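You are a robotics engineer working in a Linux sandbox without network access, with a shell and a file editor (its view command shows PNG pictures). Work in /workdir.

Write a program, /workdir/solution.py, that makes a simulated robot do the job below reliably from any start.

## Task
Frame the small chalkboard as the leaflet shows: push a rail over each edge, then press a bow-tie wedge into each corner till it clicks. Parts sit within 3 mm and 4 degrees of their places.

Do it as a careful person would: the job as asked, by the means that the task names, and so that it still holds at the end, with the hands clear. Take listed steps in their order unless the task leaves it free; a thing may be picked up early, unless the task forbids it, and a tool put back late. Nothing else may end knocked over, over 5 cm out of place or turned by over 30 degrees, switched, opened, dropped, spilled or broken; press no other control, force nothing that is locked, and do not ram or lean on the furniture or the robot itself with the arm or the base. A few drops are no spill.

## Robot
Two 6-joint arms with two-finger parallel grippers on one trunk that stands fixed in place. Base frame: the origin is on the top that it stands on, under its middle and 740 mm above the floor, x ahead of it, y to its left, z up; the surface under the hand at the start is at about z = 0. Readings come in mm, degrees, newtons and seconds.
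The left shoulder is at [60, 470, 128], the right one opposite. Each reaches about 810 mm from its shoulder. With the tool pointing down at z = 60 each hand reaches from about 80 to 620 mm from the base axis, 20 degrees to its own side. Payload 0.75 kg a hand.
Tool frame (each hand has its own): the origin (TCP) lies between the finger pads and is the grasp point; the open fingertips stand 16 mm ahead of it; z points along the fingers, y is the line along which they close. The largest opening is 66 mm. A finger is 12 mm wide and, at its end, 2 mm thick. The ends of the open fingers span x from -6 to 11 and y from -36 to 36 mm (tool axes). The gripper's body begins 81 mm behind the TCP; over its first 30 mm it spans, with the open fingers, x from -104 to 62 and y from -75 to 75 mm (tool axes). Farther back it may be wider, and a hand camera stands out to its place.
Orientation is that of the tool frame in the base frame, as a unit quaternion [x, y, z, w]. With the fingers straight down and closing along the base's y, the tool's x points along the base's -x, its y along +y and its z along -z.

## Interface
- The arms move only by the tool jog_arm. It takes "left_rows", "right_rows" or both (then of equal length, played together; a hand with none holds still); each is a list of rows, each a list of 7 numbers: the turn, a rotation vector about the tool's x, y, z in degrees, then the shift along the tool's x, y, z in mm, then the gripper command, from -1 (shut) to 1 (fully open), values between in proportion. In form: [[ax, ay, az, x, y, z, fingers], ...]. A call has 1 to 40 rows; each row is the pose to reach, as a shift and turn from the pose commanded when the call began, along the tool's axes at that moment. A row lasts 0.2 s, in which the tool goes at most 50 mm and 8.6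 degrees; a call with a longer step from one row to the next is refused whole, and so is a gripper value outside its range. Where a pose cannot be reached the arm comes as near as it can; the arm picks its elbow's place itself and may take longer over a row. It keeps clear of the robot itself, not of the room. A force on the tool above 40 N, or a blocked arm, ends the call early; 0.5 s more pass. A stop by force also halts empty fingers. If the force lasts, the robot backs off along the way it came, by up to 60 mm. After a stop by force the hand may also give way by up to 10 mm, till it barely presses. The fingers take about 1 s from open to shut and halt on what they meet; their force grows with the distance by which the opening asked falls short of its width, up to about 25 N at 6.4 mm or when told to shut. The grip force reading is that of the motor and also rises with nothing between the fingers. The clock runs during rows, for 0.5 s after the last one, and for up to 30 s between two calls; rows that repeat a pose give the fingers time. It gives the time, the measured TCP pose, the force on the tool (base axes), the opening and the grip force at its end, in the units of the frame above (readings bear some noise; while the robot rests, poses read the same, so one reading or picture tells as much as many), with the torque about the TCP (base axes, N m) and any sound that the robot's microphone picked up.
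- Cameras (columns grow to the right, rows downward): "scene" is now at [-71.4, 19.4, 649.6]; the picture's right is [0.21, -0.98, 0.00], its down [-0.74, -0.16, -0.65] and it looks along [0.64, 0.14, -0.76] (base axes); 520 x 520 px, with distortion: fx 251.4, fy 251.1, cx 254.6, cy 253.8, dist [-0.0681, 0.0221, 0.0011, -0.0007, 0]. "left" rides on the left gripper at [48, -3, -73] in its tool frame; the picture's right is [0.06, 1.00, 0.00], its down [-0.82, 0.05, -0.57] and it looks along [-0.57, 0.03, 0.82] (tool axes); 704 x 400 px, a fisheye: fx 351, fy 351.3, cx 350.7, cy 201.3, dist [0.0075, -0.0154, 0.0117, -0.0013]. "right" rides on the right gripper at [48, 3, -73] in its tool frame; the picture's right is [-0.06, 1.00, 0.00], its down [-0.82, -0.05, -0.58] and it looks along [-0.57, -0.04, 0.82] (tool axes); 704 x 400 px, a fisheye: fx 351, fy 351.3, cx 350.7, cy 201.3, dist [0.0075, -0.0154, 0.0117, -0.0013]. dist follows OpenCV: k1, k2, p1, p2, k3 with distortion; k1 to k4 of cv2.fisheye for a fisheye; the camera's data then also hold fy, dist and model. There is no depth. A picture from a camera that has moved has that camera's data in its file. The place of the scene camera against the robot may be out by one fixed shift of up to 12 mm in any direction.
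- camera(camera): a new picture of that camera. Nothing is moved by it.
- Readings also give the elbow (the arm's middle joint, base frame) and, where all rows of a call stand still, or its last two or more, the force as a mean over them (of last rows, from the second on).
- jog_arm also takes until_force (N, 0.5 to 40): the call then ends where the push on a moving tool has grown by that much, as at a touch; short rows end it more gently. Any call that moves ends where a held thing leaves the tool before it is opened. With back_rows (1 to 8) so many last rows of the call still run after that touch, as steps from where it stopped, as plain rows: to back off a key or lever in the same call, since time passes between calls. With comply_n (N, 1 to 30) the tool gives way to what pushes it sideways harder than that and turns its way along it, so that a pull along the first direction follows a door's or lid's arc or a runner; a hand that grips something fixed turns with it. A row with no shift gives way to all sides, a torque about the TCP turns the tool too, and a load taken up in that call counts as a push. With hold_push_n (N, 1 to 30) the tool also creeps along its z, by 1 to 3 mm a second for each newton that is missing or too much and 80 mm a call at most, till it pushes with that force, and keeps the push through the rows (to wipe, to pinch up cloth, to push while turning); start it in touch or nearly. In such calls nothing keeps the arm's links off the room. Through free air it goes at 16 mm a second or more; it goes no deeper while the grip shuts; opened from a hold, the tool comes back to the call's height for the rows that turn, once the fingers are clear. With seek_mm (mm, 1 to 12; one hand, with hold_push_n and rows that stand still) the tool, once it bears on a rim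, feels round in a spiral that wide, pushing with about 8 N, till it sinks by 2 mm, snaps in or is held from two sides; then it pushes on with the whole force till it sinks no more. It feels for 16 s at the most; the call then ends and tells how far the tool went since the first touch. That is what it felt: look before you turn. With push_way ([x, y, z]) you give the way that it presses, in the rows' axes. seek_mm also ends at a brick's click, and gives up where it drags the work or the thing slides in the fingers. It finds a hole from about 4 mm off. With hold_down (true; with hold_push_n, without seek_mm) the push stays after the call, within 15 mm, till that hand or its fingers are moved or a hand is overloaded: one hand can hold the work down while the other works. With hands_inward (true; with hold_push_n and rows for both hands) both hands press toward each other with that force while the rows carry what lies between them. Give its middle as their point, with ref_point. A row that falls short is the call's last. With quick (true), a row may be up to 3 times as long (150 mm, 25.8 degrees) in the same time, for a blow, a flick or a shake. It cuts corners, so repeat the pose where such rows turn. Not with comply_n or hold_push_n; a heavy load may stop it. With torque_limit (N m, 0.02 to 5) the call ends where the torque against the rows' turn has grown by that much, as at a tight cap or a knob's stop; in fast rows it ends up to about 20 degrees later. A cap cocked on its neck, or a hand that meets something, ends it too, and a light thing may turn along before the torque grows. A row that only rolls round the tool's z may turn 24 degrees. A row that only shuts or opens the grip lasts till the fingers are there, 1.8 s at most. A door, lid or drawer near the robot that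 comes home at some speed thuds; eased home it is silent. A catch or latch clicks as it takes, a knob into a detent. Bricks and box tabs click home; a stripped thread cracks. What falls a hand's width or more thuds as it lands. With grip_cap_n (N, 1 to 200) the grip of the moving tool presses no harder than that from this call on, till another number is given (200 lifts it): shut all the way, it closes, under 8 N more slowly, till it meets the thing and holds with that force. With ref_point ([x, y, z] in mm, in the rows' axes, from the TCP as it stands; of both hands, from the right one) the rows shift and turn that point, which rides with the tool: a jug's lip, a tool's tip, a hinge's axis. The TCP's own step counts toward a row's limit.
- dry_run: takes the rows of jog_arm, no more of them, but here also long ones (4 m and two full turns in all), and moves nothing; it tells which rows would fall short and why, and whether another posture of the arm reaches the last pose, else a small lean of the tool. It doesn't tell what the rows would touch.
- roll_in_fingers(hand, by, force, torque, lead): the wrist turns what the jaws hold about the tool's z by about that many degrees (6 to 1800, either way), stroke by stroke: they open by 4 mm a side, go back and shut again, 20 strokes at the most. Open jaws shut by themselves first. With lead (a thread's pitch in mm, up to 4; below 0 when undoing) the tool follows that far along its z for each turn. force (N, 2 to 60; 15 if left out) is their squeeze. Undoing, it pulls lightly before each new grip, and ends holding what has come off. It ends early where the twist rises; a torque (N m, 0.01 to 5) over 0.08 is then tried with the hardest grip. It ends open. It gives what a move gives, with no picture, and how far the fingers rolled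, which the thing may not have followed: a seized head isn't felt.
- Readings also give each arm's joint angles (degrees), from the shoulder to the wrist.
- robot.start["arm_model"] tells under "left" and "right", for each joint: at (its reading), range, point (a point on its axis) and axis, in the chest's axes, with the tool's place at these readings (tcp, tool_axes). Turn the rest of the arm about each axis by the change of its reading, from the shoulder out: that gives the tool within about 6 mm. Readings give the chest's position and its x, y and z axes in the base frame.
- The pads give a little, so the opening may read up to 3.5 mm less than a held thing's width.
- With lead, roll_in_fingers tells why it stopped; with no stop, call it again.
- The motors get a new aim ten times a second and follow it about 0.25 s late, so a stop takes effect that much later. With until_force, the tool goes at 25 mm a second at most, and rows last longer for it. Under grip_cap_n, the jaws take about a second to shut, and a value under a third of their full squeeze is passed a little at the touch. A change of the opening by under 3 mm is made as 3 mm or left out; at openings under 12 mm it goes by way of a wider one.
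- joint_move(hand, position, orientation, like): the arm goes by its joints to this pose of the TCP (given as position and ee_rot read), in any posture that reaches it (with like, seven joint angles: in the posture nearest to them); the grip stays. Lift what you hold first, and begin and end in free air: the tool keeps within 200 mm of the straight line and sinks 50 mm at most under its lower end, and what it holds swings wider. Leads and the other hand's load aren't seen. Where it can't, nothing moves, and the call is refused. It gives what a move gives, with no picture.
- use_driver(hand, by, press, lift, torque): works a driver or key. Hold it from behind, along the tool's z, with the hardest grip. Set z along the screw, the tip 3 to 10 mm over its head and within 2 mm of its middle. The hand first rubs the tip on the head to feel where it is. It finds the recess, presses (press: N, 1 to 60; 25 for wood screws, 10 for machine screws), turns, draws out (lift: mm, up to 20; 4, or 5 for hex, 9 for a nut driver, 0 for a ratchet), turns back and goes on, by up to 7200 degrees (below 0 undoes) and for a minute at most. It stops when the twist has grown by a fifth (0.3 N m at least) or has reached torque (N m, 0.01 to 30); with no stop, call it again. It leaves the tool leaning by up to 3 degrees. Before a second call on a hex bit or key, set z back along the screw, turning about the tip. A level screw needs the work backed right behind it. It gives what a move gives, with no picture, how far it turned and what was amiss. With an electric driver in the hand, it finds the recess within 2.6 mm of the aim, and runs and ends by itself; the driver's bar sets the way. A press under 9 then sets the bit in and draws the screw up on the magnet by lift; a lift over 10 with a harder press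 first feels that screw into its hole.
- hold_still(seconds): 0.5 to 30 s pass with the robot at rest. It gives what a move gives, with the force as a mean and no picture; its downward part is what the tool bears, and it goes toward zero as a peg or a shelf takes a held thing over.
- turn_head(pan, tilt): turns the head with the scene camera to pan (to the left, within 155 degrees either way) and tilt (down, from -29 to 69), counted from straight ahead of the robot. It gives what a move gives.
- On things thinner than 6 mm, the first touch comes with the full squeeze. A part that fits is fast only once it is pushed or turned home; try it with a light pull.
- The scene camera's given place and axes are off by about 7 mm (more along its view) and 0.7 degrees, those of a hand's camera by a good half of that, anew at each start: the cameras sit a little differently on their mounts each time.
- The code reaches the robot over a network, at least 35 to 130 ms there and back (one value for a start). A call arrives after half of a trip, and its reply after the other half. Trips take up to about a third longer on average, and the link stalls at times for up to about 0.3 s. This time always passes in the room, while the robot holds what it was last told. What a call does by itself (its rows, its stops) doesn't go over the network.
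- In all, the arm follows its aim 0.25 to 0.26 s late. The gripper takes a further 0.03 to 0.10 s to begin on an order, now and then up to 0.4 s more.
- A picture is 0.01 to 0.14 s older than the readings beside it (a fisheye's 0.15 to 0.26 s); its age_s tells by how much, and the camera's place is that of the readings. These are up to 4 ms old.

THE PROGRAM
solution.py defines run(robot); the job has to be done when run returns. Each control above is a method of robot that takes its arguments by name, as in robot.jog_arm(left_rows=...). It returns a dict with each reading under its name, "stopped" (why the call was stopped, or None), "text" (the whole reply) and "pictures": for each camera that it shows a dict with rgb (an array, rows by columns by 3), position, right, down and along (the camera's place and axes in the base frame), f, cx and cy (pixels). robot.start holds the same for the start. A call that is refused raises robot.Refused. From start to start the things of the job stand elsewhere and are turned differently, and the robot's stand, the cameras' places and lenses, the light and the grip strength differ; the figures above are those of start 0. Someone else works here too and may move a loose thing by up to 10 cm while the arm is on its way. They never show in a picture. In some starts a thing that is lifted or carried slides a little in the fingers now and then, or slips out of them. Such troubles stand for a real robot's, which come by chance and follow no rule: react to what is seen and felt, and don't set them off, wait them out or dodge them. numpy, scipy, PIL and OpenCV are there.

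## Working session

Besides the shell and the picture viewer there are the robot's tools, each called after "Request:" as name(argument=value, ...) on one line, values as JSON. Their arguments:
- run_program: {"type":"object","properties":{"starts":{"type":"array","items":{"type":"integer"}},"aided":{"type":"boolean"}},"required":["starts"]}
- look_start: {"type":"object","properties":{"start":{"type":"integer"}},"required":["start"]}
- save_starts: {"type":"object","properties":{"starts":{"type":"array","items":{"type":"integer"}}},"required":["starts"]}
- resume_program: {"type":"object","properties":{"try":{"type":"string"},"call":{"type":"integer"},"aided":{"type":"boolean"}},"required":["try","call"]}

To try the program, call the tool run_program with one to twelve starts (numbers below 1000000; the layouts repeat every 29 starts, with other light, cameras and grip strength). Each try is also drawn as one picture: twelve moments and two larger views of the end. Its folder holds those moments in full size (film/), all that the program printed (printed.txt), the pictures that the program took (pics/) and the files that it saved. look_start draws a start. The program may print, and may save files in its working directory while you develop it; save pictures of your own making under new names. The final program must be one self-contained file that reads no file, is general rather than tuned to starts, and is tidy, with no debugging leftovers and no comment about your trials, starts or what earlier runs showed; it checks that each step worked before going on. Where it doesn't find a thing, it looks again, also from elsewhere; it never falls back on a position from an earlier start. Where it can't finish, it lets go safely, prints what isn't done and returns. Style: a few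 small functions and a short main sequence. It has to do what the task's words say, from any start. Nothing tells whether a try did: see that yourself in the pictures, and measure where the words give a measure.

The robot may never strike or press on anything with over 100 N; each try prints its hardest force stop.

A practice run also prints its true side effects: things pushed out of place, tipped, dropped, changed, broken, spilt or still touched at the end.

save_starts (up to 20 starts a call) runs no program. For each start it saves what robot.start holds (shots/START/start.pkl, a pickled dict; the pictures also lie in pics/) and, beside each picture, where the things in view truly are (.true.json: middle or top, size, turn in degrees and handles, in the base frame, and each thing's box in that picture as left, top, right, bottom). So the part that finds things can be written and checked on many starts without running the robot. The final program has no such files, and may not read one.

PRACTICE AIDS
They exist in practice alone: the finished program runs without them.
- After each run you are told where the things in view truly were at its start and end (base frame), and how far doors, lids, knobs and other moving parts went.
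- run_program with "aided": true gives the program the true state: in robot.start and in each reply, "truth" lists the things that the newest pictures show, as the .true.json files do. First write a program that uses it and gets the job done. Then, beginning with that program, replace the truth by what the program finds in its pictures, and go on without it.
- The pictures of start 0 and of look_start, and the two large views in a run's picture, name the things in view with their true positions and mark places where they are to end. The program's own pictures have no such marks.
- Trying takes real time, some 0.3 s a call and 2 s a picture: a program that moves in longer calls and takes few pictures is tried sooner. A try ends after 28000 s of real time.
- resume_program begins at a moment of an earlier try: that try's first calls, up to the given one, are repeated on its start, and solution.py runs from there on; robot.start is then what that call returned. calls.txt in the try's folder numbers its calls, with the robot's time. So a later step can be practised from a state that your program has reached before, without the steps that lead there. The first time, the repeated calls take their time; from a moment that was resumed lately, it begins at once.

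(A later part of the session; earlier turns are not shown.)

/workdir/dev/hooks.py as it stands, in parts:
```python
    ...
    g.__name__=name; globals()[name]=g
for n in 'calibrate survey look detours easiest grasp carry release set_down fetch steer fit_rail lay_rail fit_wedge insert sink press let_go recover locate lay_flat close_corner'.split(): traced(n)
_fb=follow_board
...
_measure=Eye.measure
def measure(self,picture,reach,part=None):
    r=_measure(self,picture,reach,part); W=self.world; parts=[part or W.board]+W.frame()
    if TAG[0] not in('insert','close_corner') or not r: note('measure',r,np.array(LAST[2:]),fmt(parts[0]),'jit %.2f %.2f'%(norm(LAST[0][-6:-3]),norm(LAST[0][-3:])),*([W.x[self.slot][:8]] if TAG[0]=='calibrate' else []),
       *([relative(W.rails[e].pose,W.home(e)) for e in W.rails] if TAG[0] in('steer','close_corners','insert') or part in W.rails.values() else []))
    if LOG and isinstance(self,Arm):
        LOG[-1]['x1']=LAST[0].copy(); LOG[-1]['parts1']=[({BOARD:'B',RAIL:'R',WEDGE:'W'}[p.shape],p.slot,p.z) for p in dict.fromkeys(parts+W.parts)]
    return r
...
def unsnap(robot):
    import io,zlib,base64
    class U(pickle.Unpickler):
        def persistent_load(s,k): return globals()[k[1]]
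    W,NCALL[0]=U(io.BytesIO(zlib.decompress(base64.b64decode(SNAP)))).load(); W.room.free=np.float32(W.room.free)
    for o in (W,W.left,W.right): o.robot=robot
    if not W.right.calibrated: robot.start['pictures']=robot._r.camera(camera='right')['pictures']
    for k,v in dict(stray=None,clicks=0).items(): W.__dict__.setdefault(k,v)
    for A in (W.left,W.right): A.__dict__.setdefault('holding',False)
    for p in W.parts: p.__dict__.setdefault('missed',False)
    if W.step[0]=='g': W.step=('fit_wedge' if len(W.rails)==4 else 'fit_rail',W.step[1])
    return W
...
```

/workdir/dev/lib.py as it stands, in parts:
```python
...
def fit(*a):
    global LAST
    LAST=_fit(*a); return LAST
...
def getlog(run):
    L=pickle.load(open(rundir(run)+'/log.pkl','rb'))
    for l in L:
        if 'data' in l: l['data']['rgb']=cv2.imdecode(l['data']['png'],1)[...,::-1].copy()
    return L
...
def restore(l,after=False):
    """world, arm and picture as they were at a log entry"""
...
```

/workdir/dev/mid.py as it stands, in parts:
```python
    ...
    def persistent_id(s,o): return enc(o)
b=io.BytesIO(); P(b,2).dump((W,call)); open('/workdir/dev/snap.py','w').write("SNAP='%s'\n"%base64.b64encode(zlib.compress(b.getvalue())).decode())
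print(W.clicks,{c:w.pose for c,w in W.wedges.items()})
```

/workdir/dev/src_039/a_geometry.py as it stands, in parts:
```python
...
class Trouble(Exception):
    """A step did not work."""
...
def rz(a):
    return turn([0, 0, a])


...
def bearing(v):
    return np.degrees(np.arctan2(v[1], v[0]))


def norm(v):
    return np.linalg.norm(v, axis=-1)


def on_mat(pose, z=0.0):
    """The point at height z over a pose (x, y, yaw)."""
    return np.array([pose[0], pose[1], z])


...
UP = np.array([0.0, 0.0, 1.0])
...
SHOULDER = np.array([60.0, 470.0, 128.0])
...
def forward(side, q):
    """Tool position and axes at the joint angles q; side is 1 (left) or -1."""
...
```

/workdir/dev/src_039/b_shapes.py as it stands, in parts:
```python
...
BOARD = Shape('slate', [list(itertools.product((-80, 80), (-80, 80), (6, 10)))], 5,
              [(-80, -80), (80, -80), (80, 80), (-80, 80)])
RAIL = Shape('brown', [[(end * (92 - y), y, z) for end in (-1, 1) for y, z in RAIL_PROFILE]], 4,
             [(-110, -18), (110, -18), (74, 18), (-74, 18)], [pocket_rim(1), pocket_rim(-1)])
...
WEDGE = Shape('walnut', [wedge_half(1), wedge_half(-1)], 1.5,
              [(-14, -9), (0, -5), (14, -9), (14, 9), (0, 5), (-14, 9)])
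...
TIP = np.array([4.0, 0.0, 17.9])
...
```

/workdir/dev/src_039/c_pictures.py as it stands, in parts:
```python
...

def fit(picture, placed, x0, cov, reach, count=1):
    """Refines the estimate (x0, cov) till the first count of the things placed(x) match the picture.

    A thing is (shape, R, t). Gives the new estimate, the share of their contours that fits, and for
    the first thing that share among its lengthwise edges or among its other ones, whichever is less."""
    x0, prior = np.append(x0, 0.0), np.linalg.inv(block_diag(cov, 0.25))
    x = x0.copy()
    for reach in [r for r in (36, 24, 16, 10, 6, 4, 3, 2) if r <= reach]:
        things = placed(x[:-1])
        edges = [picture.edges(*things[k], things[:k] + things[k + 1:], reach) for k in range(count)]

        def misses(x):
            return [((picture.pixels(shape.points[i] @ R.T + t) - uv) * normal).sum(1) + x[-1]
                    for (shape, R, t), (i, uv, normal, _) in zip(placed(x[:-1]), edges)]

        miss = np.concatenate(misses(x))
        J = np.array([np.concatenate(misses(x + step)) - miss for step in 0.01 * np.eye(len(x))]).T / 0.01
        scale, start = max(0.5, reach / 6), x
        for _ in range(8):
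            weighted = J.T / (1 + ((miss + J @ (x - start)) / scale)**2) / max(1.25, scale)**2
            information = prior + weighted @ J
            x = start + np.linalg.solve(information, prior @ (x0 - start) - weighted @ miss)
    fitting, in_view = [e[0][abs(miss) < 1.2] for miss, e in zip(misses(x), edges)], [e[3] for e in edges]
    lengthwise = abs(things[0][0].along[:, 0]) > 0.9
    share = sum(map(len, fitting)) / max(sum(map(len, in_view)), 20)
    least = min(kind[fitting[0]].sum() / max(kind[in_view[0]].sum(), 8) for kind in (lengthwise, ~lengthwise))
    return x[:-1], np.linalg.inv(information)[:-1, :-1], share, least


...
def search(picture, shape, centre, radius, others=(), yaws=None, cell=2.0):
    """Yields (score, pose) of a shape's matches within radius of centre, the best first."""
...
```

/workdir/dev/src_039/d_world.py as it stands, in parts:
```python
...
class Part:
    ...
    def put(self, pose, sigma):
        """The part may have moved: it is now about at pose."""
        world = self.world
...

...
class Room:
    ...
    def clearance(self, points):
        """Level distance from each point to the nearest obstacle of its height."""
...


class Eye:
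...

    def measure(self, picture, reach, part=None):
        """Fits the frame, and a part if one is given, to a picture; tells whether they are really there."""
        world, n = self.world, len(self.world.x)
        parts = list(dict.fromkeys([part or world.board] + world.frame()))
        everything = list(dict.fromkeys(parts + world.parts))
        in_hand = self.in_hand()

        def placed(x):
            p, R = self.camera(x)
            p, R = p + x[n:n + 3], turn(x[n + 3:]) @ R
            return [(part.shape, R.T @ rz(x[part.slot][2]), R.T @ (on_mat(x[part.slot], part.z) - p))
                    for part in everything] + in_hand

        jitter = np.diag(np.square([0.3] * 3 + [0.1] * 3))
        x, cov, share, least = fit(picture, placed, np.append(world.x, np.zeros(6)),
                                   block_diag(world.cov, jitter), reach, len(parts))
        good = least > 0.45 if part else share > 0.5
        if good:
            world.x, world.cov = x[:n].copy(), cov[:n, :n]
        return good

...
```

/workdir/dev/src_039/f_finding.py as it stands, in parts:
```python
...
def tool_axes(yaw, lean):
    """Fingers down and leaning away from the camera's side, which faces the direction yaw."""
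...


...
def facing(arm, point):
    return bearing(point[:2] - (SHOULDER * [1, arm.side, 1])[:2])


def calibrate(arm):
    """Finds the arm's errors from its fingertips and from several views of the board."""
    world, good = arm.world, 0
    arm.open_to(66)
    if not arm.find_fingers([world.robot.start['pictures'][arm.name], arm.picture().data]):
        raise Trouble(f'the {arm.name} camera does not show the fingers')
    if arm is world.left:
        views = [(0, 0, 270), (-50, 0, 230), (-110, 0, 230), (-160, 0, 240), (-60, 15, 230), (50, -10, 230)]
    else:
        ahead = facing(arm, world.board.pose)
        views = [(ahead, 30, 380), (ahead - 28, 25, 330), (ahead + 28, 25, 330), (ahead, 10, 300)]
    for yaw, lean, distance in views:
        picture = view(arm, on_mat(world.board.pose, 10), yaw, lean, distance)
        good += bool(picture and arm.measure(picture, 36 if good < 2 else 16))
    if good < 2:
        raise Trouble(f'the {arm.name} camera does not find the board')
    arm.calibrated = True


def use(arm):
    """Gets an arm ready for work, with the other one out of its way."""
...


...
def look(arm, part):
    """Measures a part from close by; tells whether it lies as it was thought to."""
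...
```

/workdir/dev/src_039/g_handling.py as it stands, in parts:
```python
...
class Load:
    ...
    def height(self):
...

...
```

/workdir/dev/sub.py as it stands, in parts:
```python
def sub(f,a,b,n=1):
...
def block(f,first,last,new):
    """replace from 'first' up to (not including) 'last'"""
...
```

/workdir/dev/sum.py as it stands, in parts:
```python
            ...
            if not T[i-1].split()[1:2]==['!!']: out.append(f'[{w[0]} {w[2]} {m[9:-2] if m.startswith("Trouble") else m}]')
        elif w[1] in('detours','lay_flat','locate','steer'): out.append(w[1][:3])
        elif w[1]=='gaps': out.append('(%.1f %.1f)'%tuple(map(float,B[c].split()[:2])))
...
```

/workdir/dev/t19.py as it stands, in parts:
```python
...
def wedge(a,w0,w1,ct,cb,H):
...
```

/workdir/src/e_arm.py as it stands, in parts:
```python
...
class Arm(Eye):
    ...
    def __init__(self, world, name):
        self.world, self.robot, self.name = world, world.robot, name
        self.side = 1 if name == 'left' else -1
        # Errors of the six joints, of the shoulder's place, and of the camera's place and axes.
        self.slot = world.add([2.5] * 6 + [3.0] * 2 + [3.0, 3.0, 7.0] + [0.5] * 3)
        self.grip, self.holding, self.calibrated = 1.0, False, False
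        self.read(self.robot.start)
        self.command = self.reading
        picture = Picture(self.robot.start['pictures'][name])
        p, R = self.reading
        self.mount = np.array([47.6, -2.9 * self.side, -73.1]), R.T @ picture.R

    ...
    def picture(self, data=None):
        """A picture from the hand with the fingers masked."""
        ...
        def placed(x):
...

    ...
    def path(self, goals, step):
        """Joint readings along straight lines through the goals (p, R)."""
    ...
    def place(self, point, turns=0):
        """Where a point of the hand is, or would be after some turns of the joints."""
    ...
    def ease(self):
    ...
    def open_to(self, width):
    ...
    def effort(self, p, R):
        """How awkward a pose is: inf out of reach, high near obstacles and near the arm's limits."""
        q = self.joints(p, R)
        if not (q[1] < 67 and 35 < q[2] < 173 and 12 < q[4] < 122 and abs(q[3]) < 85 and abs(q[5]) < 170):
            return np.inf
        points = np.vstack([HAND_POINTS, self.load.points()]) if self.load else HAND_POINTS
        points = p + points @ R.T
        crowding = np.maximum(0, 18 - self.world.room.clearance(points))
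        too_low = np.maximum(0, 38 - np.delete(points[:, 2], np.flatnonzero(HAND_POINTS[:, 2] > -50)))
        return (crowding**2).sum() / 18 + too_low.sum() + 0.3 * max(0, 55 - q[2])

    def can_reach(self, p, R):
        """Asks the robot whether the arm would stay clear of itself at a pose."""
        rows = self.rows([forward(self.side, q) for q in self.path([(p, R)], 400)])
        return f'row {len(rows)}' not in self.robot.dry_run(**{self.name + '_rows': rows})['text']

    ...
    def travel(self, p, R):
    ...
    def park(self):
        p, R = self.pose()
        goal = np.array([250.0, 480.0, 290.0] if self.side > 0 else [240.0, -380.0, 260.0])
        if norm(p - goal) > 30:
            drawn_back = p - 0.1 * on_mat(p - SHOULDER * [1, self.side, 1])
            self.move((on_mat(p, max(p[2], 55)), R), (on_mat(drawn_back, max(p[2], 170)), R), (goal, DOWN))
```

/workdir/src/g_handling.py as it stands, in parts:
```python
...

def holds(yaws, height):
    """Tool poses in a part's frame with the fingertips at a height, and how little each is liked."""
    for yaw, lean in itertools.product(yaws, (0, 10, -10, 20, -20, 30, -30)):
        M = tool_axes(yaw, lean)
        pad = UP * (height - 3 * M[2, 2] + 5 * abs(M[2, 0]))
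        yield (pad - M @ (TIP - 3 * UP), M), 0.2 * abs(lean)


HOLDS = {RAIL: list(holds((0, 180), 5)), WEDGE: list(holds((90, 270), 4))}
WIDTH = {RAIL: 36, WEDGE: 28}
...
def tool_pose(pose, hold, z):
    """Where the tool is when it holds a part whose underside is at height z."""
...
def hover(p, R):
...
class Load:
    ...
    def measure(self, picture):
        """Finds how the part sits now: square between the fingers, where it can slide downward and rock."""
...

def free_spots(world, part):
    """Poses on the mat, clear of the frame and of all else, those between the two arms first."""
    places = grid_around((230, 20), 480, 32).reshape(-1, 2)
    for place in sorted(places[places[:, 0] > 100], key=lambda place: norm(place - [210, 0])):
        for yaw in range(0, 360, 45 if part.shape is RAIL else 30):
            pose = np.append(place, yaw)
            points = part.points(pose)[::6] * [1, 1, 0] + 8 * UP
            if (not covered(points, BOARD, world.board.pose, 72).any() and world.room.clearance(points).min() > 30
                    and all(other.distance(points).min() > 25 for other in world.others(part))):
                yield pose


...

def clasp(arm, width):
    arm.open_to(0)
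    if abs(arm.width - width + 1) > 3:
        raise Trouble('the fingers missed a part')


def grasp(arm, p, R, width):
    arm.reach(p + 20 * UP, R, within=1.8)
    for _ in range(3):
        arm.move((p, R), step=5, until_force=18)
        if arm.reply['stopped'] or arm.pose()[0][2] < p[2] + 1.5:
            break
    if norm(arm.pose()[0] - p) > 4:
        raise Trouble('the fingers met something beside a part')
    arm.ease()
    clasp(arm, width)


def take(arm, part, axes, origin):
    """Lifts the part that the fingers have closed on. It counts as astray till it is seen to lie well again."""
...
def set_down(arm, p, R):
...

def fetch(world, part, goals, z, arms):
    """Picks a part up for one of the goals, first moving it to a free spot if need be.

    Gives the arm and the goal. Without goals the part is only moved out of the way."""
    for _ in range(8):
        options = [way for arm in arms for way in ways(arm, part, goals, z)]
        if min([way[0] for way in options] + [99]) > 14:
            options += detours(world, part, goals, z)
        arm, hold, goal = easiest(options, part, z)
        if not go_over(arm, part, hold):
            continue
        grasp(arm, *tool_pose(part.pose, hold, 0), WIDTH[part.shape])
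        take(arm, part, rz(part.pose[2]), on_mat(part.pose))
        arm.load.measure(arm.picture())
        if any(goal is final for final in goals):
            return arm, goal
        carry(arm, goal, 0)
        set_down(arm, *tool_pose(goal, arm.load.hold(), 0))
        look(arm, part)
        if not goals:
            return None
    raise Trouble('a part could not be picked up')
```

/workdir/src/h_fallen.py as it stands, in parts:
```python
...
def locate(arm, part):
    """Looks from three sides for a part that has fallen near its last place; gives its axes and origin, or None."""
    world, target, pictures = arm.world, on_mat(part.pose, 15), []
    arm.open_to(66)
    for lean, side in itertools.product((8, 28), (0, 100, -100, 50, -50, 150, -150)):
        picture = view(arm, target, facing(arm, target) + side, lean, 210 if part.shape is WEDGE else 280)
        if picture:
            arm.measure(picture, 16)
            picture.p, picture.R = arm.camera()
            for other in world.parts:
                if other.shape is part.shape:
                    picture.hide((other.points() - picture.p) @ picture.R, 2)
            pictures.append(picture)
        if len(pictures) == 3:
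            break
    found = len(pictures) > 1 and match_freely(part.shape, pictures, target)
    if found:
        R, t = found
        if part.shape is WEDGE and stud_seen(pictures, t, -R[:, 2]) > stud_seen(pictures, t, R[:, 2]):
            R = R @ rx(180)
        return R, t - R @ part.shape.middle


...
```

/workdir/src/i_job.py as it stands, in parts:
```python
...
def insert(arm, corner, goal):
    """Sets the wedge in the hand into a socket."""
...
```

```bash
cd /workdir; cat > /tmp/e4.py <<'EOF'
import sys; sys.path.insert(0,'/workdir/dev')
from sub import *
sub('src/c_pictures.py','def fit(picture, placed, x0, cov, reach, count=1):','def fit(picture, placed, x0, cov, reach, count=1, hint=0.0):')
sub('src/c_pictures.py','''    """Refines the estimate (x0, cov) till the first count of the things placed(x) match the picture.
''','''    """Refines the estimate (x0, cov), from x0 + hint on, till the first count things placed(x) match the picture.
''')
sub('src/c_pictures.py','''    x0, prior = np.append(x0, 0.0), np.linalg.inv(block_diag(cov, 0.25))
    x = x0.copy()
''','''    x, x0, prior = np.append(x0 + hint, 0.0), np.append(x0, 0.0), np.linalg.inv(block_diag(cov, 0.25))
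''')
sub('src/d_world.py','''    def measure(self, picture, reach, part=None):
        """Fits the frame, and a part if one is given, to a picture; tells whether they are really there."""''',
'''    def measure(self, picture, reach, part=None, offset=(0, 0)):
        """Fits the frame, and a part if one is given, to a picture; tells whether they are really there.

        The offset tells about how far from their places they seem to lie."""''')
sub('src/d_world.py','''        x, cov, share, least = fit(picture, placed, np.append(world.x, np.zeros(6)),
                                   block_diag(world.cov, jitter), reach, len(parts))
''','''        x, cov, share, least = fit(picture, placed, np.append(world.x, np.zeros(6)), block_diag(world.cov, jitter),
                                   reach, len(parts), -np.pad(offset, (n, 4)))
''')
sub('src/f_finding.py','''        good += bool(picture and arm.measure(picture, 36 if good < 2 else 16))
''','''        if picture:
            _, pose = next(search(picture, BOARD, world.board.pose, 12 if good > 1 else 80, cell=3))
            good += arm.measure(picture, 24, offset=(pose - world.board.pose)[:2] * (good < 2))
''')
sub('src/f_finding.py','12 if good > 1 else 80','80')
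sub('src/e_arm.py','''        self.side = 1 if name == 'left' else -1
''','''        self.side = 1 if name == 'left' else -1
        self.base = on_mat(SHOULDER * [1, self.side, 1])
''')
sub('src/e_arm.py','''        crowding = np.maximum(0, 18 - self.world.room.clearance(points))
''','''        beside_base = norm((points - self.base)[:, :2]) - 80
        crowding = np.maximum(0, 18 - np.minimum(self.world.room.clearance(points), beside_base))
''')
sub('src/e_arm.py','''        """Asks the robot whether the arm would stay clear of itself at a pose."""
        rows = self.rows([forward(self.side, q) for q in self.path([(p, R)], 400)])
''','''        """Asks the robot whether the arm would stay clear of itself at a pose, with a little to spare."""
        spare = 8 * rz(bearing(self.base - p))[:, 0]
        rows = self.rows([forward(self.side, q) for q in self.path([(p + spare, R)], 400)])
''')
sub('src/e_arm.py','on_mat(p - SHOULDER * [1, self.side, 1])','on_mat(p - self.base)')
sub('src/f_finding.py','bearing(point[:2] - (SHOULDER * [1, arm.side, 1])[:2])','bearing(point - arm.base)')
sub('src/g_handling.py','''def clasp(arm, width):
    arm.open_to(0)
    if abs(arm.width - width + 1) > 3:
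        raise Trouble('the fingers missed a part')


def grasp(arm, p, R, width):
''','''def clasp(arm, width, slack=3):
    arm.open_to(0)
    if abs(arm.width - width + 1) > slack:
        raise Trouble('the fingers missed a part')


def grasp(arm, p, R, width, slack=3):
''')
sub('src/g_handling.py','''    arm.ease()
    clasp(arm, width)
''','''    arm.ease()
    clasp(arm, width, slack)
''')
sub('src/g_handling.py','''def fetch(world, part, goals, z, arms):''','''def draw_out(arm, wedge):
    """Pinches a wedge that lies close to the arm's base, however it is turned, and moves it outward."""
    def pinch(place):
        return tool_pose(np.append(place[:2], facing(arm, place)), hold_at(0, -30, 4), 0)

    arm.travel(*hover(*pinch(wedge.pose)))
    arm.open_to(44)
    if look(arm, wedge):
        spot = min((spot for spot in itertools.islice(free_spots(arm.world, wedge, wedge.pose[:2]), 900)
                    if arm.effort(*pinch(spot)) < 1), key=lambda spot: abs(norm(on_mat(spot) - arm.base) - 230))
        grasp(arm, *pinch(wedge.pose), 23, slack=13)
        take(arm, wedge, rz(wedge.pose[2]), on_mat(wedge.pose))
        arm.travel(*hover(*pinch(spot)))
        set_down(arm, *pinch(spot))
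        wedge.put(wedge.pose, 6)
        look(arm, wedge)


def fetch(world, part, goals, z, arms):''')
sub('src/g_handling.py','''    for _ in range(8):
        options = [way''','''    for _ in range(8):
        if part.shape is WEDGE and norm(on_mat(part.pose) - world.left.base) < 170:
            draw_out(use(world.left), part)
            continue
        options = [way''')
block('src/g_handling.py','def holds(','HOLDS = ','''def hold_at(yaw, lean, height):
    """The tool's pose in a part's frame with the fingertips at a height."""
    M = tool_axes(yaw, lean)
    pad = UP * (height - 3 * M[2, 2] + 5 * abs(M[2, 0]))
    return pad - M @ (TIP - 3 * UP), M


def holds(yaws, height):
    """Holds at several leans, and how little each is liked."""
    return [(hold_at(yaw, lean, height), 0.2 * abs(lean)) for yaw in yaws for lean in (0, 10, -10, 20, -20, 30, -30)]


''')
sub('src/g_handling.py','list(holds((0, 180), 5)), WEDGE: list(holds((90, 270), 4))','holds((0, 180), 5), WEDGE: holds((90, 270), 4)')
sub('src/g_handling.py','''def free_spots(world, part):
    """Poses on the mat, clear of the frame and of all else, those between the two arms first."""''','''def free_spots(world, part, near=(210, 0)):
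    """Poses on the mat, clear of the frame and of all else, by default those between the two arms first."""''')
sub('src/g_handling.py','norm(place - [210, 0])','norm(place - near)')
sub('src/g_handling.py','''        spot = min((spot for spot in itertools.islice(free_spots(arm.world, wedge, wedge.pose[:2]), 900)
                    if arm.effort(*pinch(spot)) < 1), key=lambda spot: abs(norm(on_mat(spot) - arm.base) - 230))
''','''        spot = next(spot for spot in free_spots(arm.world, wedge, (280, 380)) if arm.effort(*pinch(spot)) < 9)
''')
sub('dev/hooks.py','def measure(self,picture,reach,part=None):\n    r=_measure(self,picture,reach,part)','def measure(self,picture,reach,part=None,**k):\n    r=_measure(self,picture,reach,part,**k)')
sub('dev/hooks.py',"lay_flat close_corner'","lay_flat close_corner draw_out'")
sub('dev/hooks.py',"    for A in (W.left,W.right): A.__dict__.setdefault('holding',False)","    for A in (W.left,W.right): A.__dict__.setdefault('holding',False); A.base=on_mat(SHOULDER*[1,A.side,1])")
sub('dev/sum.py',"'locate','steer')","'locate','steer','draw_out')")
EOF
python /tmp/e4.py; ./build.sh; cd dev; cat > t40.py <<'EOF'
from lib import *
for d in sorted(glob.glob('/workdir/runs/04[3]_*')+glob.glob('/workdir/runs/039_*')):
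    run=d[15:17]+'/'+d.split('start')[1]; L=[l for l in getlog(run) if l['tag']=='calibrate']; out=[]
    for arm in('left','right'):
        es=[l for l in L if l['arm']==arm][1:]
        for k,e in enumerate(es):
            W,A,P=restore(e); W.rails={i:p for i,p in enumerate(W.parts) if p.shape is RAIL and norm((p.pose-W.board.pose)[:2])<100}
            if k: W.x[:len(x)],W.cov[:len(x),:len(x)]=x,cov; P=A.picture(e['data'])
            s,pose=next(search(P,BOARD,W.board.pose,80,cell=3)); off=(pose-W.board.pose)[:2]
            A.measure(P,24,offset=off*(k<2)); x,cov=W.x.copy(),W.cov.copy(); out.append('%.2f'%LAST[2]+('(%.2f %d %d)'%(s,*off) if k<2 else ''))
        out.append('|')
    print(run,*out,flush=True)
EOF
python t40.py
```

```text
1567 solution.pyTraceback (most recent call last):
  File "/workdir/dev/t40.py", line 10, in <module>
    A.measure(P,24,offset=off*(k<2)); x,cov=W.x.copy(),W.cov.copy(); out.append('%.2f'%LAST[2]+('(%.2f %d %d)'%(s,*off) if k<2 else ''))
                                                                                       ^^^^
NameError: name 'LAST' is not defined
```

```bash
cd /workdir/dev; sed -n 22,26p lib.py; sed -i 's/%LAST\[2\]/%lib.LAST[2]/; s/^from lib import \*/from lib import *; import lib/' t40.py; python t40.py
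```

```text
    return [(a.shape,R.T@rz(a.pose[2]),R.T@(on_mat(a.pose,a.z)-p)) for a in parts]+([arm.load.seen()] if arm.load else [])
_fit=fit
def fit(*a):
    global LAST
    LAST=_fit(*a); return LAST
39/0 0.98(0.66 9 15) 1.00(0.61 0 0) 0.94 0.96 0.87 1.00 | 0.63(0.51 0 -39) 0.91(0.65 18 -6) 0.87 |
39/2 1.09(0.65 -9 15) 0.98(0.59 0 0) 0.94 0.96 0.99 0.94 | 0.97(0.66 -6 -18) 0.92(0.73 -6 -6) 0.96 0.84 |
39/3 0.96(0.71 9 9) 1.02(0.62 0 0) 0.97 0.90 0.97 0.97 | 0.82(0.47 6 15) 0.78(0.64 6 -6) 0.81 |
39/4 0.93(0.58 0 23) 0.97(0.56 3 0) 0.91 0.95 0.90 0.92 | 0.67(0.44 0 -42) 0.82(0.61 18 -3) 0.79 |
39/6 0.99(0.66 3 3) 0.97(0.56 0 0) 0.90 0.96 0.96 1.00 | 0.92(0.67 6 -15) 0.82(0.63 0 -3) 0.93 0.93 |
39/8 0.92(0.73 12 15) 1.00(0.60 3 3) 0.97 0.88 0.88 0.99 | 0.94(0.66 -3 6) 0.92(0.72 -6 -9) 0.93 |
43/10 1.00(0.70 3 0) 1.01(0.60 0 0) 1.00 0.96 0.99 1.00 | 0.68(0.63 9 -18) 0.88(0.61 15 -9) 0.83 |
43/11 0.97(0.69 18 -3) 0.99(0.58 0 -3) 0.94 0.89 0.91 0.95 | 0.78(0.63 18 5) 0.93(0.62 15 0) 0.78 |
43/12 1.01(0.62 24 6) 1.01(0.60 0 0) 0.97 0.95 0.81 0.96 | 0.71(0.60 6 -24) 0.95(0.54 21 3) 0.82 |
43/13 0.92(0.71 0 3) 0.97(0.58 0 0) 0.85 0.93 0.86 0.92 | 0.71(0.42 3 14) 0.91(0.60 0 -12) 0.78 |
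43/14 1.00(0.70 21 21) 0.99(0.57 0 -3) 0.97 0.89 0.90 0.99 | 0.96(0.67 -3 0) 0.92(0.72 -3 -3) 0.95 |
43/15 0.95(0.72 27 9) 1.01(0.60 0 0) 0.94 1.00 0.96 0.93 | 0.30(0.66 27 -18) 0.32(0.71 30 -9) 0.70 |
43/16 0.98(0.58 -27 12) 0.91(0.58 3 0) 1.00 0.82 0.95 0.98 | 0.72(0.67 9 6) 0.95(0.69 3 -3) 0.81 |
43/6 0.93(0.65 0 3) 0.99(0.55 -3 0) 0.93 0.91 0.98 1.01 | 0.95(0.67 6 -15) 0.83(0.62 0 -3) 0.93 0.90 |
```

```bash
cd /workdir; cat > /tmp/e5.py <<'EOF'
import sys; sys.path.insert(0,'/workdir/dev')
from sub import *
sub('src/f_finding.py','offset=(pose - world.board.pose)[:2] * (good < 2))','offset=(pose - world.board.pose)[:2])')
sub('src/g_handling.py','''        wedge.put(wedge.pose, 6)
        look(arm, wedge)''','''        look(arm, wedge)''')
EOF
python /tmp/e5.py; ./build.sh dev/hooks.py
```

```text
1719 solution.py
undefined LAST in fit
undefined LAST in measure
undefined LAST in ms
undefined LAST in lm
undefined SNAP in unsnap
```

Request:
run_program(starts=[14,15,16,21,26,28])

```text
start 14: the program ran to its end; ended at 1027 s after 602 calls; force stops 0; side effects: none; picture: runs/048_start14/film.png
truly, at the start (base frame, mm): grooved frame rail middle [300.0, 372.0, 11.0], turned -176.0 degrees; grooved frame rail middle [373.0, -46.0, 11.0], turned 2.0 degrees; grooved frame rail middle [284.0, -119.0, 11.0], turned -2.0 degrees; grooved frame rail middle [298.0, 282.0, 11.0], turned 177.0 degrees; bow-tie wedge middle [468.0, 353.0, 7.0], turned 3.0 degrees; bow-tie wedge middle [191.0, 451.0, 7.0], turned -97.0 degrees; bow-tie wedge middle [507.0, -139.0, 7.0], turned 157.0 degrees; bow-tie wedge middle [361.0, -235.0, 7.0], turned 22.0 degrees; small lettered chalkboard middle [360.0, 125.0, 8.0], turned -90.0 degrees; pumpkin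 rib middle [300.0, -349.0, 67.0], turned 90.0 degrees; frame leaflet middle [602.0, 119.0, 133.0], turned -89.0 degrees; pumpkin rib middle [365.0, -349.0, 67.0], turned 90.0 degrees; pumpkin rib middle [430.0, -349.0, 67.0], turned 90.0 degrees
truly, at the end (base frame, mm): grooved frame rail middle [361.0, 219.0, 11.0], turned -179.0 degrees; grooved frame rail middle [363.0, 35.0, 11.0], turned 1.0 degrees; grooved frame rail middle [270.0, 125.0, 11.0], turned -89.0 degrees; grooved frame rail middle [454.0, 129.0, 11.0], turned 91.0 degrees; bow-tie wedge middle [273.0, 35.0, 20.0], turned -89.0 degrees; bow-tie wedge middle [453.0, 39.0, 20.0], turned -180.0 degrees; bow-tie wedge middle [451.0, 219.0, 20.0], turned 91.0 degrees; bow-tie wedge middle [271.0, 215.0, 20.0], turned 1.0 degrees; pumpkin rib middle [300.0, -349.0, 67.0], turned 90.0 degrees; pumpkin rib middle [365.0, -349.0, 67.0], turned 90.0 degrees; pumpkin rib middle [430.0, -349.0, 67.0], turned 90.0 degrees; slotted oak stand middle [365.0, -535.0, 64.0], turned -90.0 degrees; lantern roof middle [285.0, 672.0, 34.0], turned -88.0 degrees; carrying ring middle [150.0, 730.0, 24.0], turned -60.0 degrees; grooved corner post middle [310.0, 800.0, 70.0], turned 0.0 degrees; grooved corner post middle [380.0, 800.0, 70.0], turned 90.0 degrees
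The chalkboard is framed.
cpu 35.387359939 calls 602 pics 92

start 15: the program ran to its end; ended at 361 s after 352 calls; force stops 0; side effects: none; picture: runs/048_start15/film.png
truly, at the start (base frame, mm): grooved frame rail middle [292.0, 434.0, 11.0], turned 0.0 degrees; grooved frame rail middle [133.0, 138.0, 11.0], turned 79.0 degrees; grooved frame rail middle [185.0, -77.0, 11.0], turned -27.0 degrees; grooved frame rail middle [276.0, 352.0, 11.0], turned 170.0 degrees; bow-tie wedge middle [367.0, 559.0, 7.0], turned 114.0 degrees; bow-tie wedge middle [197.0, 513.0, 7.0], turned -101.0 degrees; bow-tie wedge middle [460.0, -121.0, 7.0], turned 63.0 degrees; bow-tie wedge middle [374.0, 22.0, 7.0], turned 145.0 degrees; slotted oak stand middle [315.0, -485.0, 64.0], turned -90.0 degrees; pumpkin leaflet middle [569.0, -485.0, 133.0], turned -90.0 degrees; pumpkin rib middle [380.0, -299.0, 67.0], turned 90.0 degrees; pumpkin rib middle [315.0, -299.0, 67.0], turned 90.0 degrees; pumpkin rib middle [250.0, -299.0, 67.0], turned 90.0 degrees; small lettered chalkboard middle [310.0, 175.0, 8.0], turned -90.0 degrees; frame leaflet middle [542.0, 194.0, 133.0], turned -92.0 degrees
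truly, at the end (base frame, mm): grooved frame rail middle [292.0, 434.0, 11.0], turned 0.0 degrees; grooved frame rail middle [218.0, 176.0, 11.0], turned -90.0 degrees; grooved frame rail middle [311.0, 85.0, 11.0], turned 0.0 degrees; grooved frame rail middle [403.0, 177.0, 11.0], turned 90.0 degrees; bow-tie wedge middle [367.0, 559.0, 7.0], turned 114.0 degrees; bow-tie wedge middle [197.0, 513.0, 7.0], turned -101.0 degrees; bow-tie wedge middle [460.0, -121.0, 7.0], turned 63.0 degrees; bow-tie wedge middle [206.0, -12.0, 7.0], turned 136.0 degrees; pumpkin rib middle [250.0, -299.0, 67.0], turned 90.0 degrees; pumpkin rib middle [315.0, -299.0, 67.0], turned 90.0 degrees; pumpkin rib middle [380.0, -299.0, 67.0], turned 90.0 degrees; slotted oak stand middle [315.0, -485.0, 64.0], turned -90.0 degrees; lantern roof middle [235.0, 722.0, 34.0], turned -88.0 degrees; pumpkin leaflet middle [569.0, -485.0, 133.0], turned -90.0 degrees; small lettered chalkboard middle [311.0, 177.0, 8.0], turned -90.0 degrees; grooved corner post middle [260.0, 850.0, 70.0], turned 0.0 degrees
Gave up: a part is out of reach. Not done: push on rail 4, press in wedge 1, press in wedge 2, press in wedge 3, press in wedge 4
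cpu 43.237242308 calls 352 pics 40

start 16: the program ran to its end; ended at 909 s after 517 calls; force stops 0; side effects: none; picture: runs/048_start16/film.png
truly, at the start (base frame, mm): grooved frame rail middle [360.0, 380.0, 11.0], turned 180.0 degrees; grooved frame rail middle [323.0, -18.0, 11.0], turned 174.0 degrees; grooved frame rail middle [381.0, -121.0, 11.0], turned -10.0 degrees; grooved frame rail middle [380.0, 288.0, 11.0], turned -21.0 degrees; bow-tie wedge middle [203.0, 447.0, 7.0], turned 95.0 degrees; bow-tie wedge middle [424.0, 476.0, 7.0], turned -82.0 degrees; bow-tie wedge middle [296.0, -222.0, 7.0], turned -122.0 degrees; bow-tie wedge middle [566.0, -127.0, 7.0], turned -173.0 degrees; small lettered chalkboard middle [360.0, 125.0, 8.0], turned -90.0 degrees; pumpkin rib middle [300.0, -349.0, 67.0], turned 90.0 degrees; pumpkin rib middle [365.0, -349.0, 67.0], turned 90.0 degrees; pumpkin rib middle [430.0, -349.0, 67.0], turned 90.0 degrees; frame leaflet middle [611.0, 119.0, 133.0], turned -89.0 degrees
truly, at the end (base frame, mm): grooved frame rail middle [363.0, 223.0, 11.0], turned 179.0 degrees; grooved frame rail middle [269.0, 132.0, 11.0], turned -91.0 degrees; grooved frame rail middle [360.0, 39.0, 11.0], turned 0.0 degrees; grooved frame rail middle [454.0, 131.0, 11.0], turned 89.0 degrees; bow-tie wedge middle [270.0, 42.0, 20.0], turned -91.0 degrees; bow-tie wedge middle [450.0, 40.0, 20.0], turned 179.0 degrees; bow-tie wedge middle [296.0, -222.0, 7.0], turned -122.0 degrees; bow-tie wedge middle [566.0, -127.0, 7.0], turned -173.0 degrees; pumpkin rib middle [300.0, -349.0, 67.0], turned 90.0 degrees; pumpkin rib middle [365.0, -349.0, 67.0], turned 90.0 degrees; pumpkin rib middle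 [430.0, -349.0, 67.0], turned 90.0 degrees; slotted oak stand middle [365.0, -535.0, 64.0], turned -90.0 degrees; lantern roof middle [285.0, 672.0, 34.0], turned -88.0 degrees; carrying ring middle [150.0, 730.0, 24.0], turned -60.0 degrees; grooved corner post middle [310.0, 800.0, 70.0], turned 0.0 degrees; grooved corner post middle [380.0, 800.0, 70.0], turned 90.0 degrees
Gave up: a part is out of reach. Not done: press in wedge 3, press in wedge 4
cpu 47.076897126 calls 517 pics 86

start 21: the program ran to its end; ended at 1156 s after 631 calls; force stops 4, the hardest at 50 N; side effects: none; picture: runs/048_start21/film.png
truly, at the start (base frame, mm): grooved frame rail middle [322.0, 368.0, 11.0], turned 33.0 degrees; grooved frame rail middle [339.0, -78.0, 11.0], turned 1.0 degrees; grooved frame rail middle [310.0, -130.0, 11.0], turned 0.0 degrees; grooved frame rail middle [345.0, -9.0, 11.0], turned -171.0 degrees; bow-tie wedge middle [154.0, 371.0, 7.0], turned 44.0 degrees; bow-tie wedge middle [349.0, 482.0, 7.0], turned -175.0 degrees; bow-tie wedge middle [253.0, -214.0, 7.0], turned 136.0 degrees; bow-tie wedge middle [317.0, -273.0, 7.0], turned -124.0 degrees; small lettered chalkboard middle [310.0, 125.0, 8.0], turned -90.0 degrees; frame leaflet middle [569.0, 125.0, 133.0], turned -90.0 degrees; pumpkin rib middle [315.0, -349.0, 67.0], turned 90.0 degrees; pumpkin rib middle [250.0, -349.0, 67.0], turned 90.0 degrees; pumpkin rib middle [380.0, -349.0, 67.0], turned 90.0 degrees
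truly, at the end (base frame, mm): grooved frame rail middle [309.0, 220.0, 11.0], turned -180.0 degrees; grooved frame rail middle [402.0, 128.0, 11.0], turned 91.0 degrees; grooved frame rail middle [217.0, 126.0, 11.0], turned -89.0 degrees; grooved frame rail middle [311.0, 35.0, 11.0], turned 1.0 degrees; bow-tie wedge middle [401.0, 38.0, 20.0], turned 0.0 degrees; bow-tie wedge middle [221.0, 36.0, 20.0], turned 91.0 degrees; bow-tie wedge middle [399.0, 218.0, 20.0], turned -89.0 degrees; bow-tie wedge middle [317.0, -273.0, 7.0], turned -124.0 degrees; pumpkin rib middle [250.0, -349.0, 67.0], turned 90.0 degrees; pumpkin rib middle [320.0, -350.0, 67.0], turned 90.0 degrees; pumpkin rib middle [380.0, -350.0, 67.0], turned 90.0 degrees; slotted oak stand middle [315.0, -535.0, 64.0], turned -90.0 degrees; lantern roof middle [235.0, 672.0, 34.0], turned -88.0 degrees; grooved corner post middle [260.0, 800.0, 70.0], turned 0.0 degrees; pumpkin leaflet middle [569.0, -535.0, 133.0], turned -90.0 degrees; grooved corner post middle [330.0, 800.0, 70.0], turned 90.0 degrees
Gave up: the right hand does not get where it is to go. Not done: press in wedge 4
cpu 60.189295933 calls 631 pics 92

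start 26: the program ran to its end; ended at 1223 s after 692 calls; force stops 1, the hardest at 40 N; side effects: none; picture: runs/048_start26/film.png
truly, at the start (base frame, mm): grooved frame rail middle [333.0, 382.0, 11.0], turned 171.0 degrees; grooved frame rail middle [350.0, -71.0, 11.0], turned -2.0 degrees; grooved frame rail middle [307.0, -173.0, 11.0], turned 9.0 degrees; grooved frame rail middle [312.0, 264.0, 11.0], turned -177.0 degrees; bow-tie wedge middle [183.0, 436.0, 7.0], turned -75.0 degrees; bow-tie wedge middle [504.0, 498.0, 7.0], turned 134.0 degrees; bow-tie wedge middle [329.0, -10.0, 7.0], turned 177.0 degrees; bow-tie wedge middle [462.0, -1.0, 7.0], turned -164.0 degrees; small lettered chalkboard middle [360.0, 125.0, 8.0], turned -90.0 degrees; frame leaflet middle [609.0, 88.0, 133.0], turned -88.0 degrees; pumpkin rib middle [300.0, -349.0, 67.0], turned 90.0 degrees; lantern roof middle [285.0, 672.0, 34.0], turned -88.0 degrees; pumpkin rib middle [365.0, -349.0, 67.0], turned 90.0 degrees; pumpkin rib middle [430.0, -349.0, 67.0], turned 90.0 degrees; grooved corner post middle [380.0, 800.0, 70.0], turned 90.0 degrees; grooved corner post middle [310.0, 800.0, 70.0], turned 0.0 degrees
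truly, at the end (base frame, mm): grooved frame rail middle [361.0, 215.0, 11.0], turned 179.0 degrees; grooved frame rail middle [452.0, 121.0, 11.0], turned 89.0 degrees; grooved frame rail middle [359.0, 31.0, 11.0], turned -1.0 degrees; grooved frame rail middle [268.0, 124.0, 11.0], turned -91.0 degrees; bow-tie wedge middle [269.0, 34.0, 20.0], turned 89.0 degrees; bow-tie wedge middle [449.0, 31.0, 20.0], turned -1.0 degrees; bow-tie wedge middle [271.0, 214.0, 20.0], turned -1.0 degrees; bow-tie wedge middle [451.0, 211.0, 20.0], turned -90.0 degrees; pumpkin rib middle [300.0, -349.0, 67.0], turned 90.0 degrees; pumpkin rib middle [365.0, -349.0, 67.0], turned 90.0 degrees; pumpkin rib middle [430.0, -349.0, 67.0], turned 90.0 degrees; slotted oak stand middle [365.0, -535.0, 64.0], turned -90.0 degrees; lantern roof middle [285.0, 672.0, 34.0], turned -88.0 degrees; carrying ring middle [150.0, 730.0, 24.0], turned -60.0 degrees; grooved corner post middle [310.0, 800.0, 70.0], turned 0.0 degrees; grooved corner post middle [380.0, 800.0, 70.0], turned 90.0 degrees
The chalkboard is framed.
cpu 42.974535832 calls 692 pics 103

start 28: the program ran to its end; ended at 1163 s after 690 calls; force stops 0; side effects: none; picture: runs/048_start28/film.png
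truly, at the start (base frame, mm): grooved frame rail middle [324.0, 372.0, 11.0], turned 180.0 degrees; grooved frame rail middle [353.0, -67.0, 11.0], turned 3.0 degrees; grooved frame rail middle [290.0, -166.0, 11.0], turned -2.0 degrees; grooved frame rail middle [370.0, 310.0, 11.0], turned -179.0 degrees; bow-tie wedge middle [244.0, 170.0, 7.0], turned 179.0 degrees; bow-tie wedge middle [186.0, 456.0, 7.0], turned -105.0 degrees; bow-tie wedge middle [392.0, -5.0, 7.0], turned 53.0 degrees; bow-tie wedge middle [436.0, -209.0, 7.0], turned -169.0 degrees; small lettered chalkboard middle [360.0, 125.0, 8.0], turned -90.0 degrees; pumpkin rib middle [365.0, -349.0, 67.0], turned 90.0 degrees; pumpkin rib middle [300.0, -349.0, 67.0], turned 90.0 degrees; frame leaflet middle [600.0, 180.0, 133.0], turned -89.0 degrees; pumpkin rib middle [430.0, -349.0, 67.0], turned 90.0 degrees; lantern roof middle [285.0, 672.0, 34.0], turned -88.0 degrees
truly, at the end (base frame, mm): grooved frame rail middle [359.0, 217.0, 11.0], turned -180.0 degrees; grooved frame rail middle [360.0, 32.0, 11.0], turned 0.0 degrees; grooved frame rail middle [267.0, 124.0, 11.0], turned -90.0 degrees; grooved frame rail middle [451.0, 124.0, 11.0], turned 90.0 degrees; bow-tie wedge middle [449.0, 214.0, 20.0], turned -90.0 degrees; bow-tie wedge middle [269.0, 34.0, 20.0], turned 90.0 degrees; bow-tie wedge middle [450.0, 34.0, 20.0], turned 0.0 degrees; bow-tie wedge middle [269.0, 214.0, 20.0], turned -180.0 degrees; pumpkin rib middle [300.0, -349.0, 67.0], turned 90.0 degrees; pumpkin rib middle [365.0, -349.0, 67.0], turned 90.0 degrees; pumpkin rib middle [430.0, -349.0, 67.0], turned 90.0 degrees; slotted oak stand middle [365.0, -535.0, 64.0], turned -90.0 degrees; lantern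 roof middle [285.0, 672.0, 34.0], turned -88.0 degrees; carrying ring middle [150.0, 730.0, 24.0], turned -60.0 degrees; grooved corner post middle [310.0, 800.0, 70.0], turned 0.0 degrees; grooved corner post middle [380.0, 800.0, 70.0], turned 90.0 degrees
The chalkboard is framed.
cpu 36.247828165 calls 690 pics 101
```

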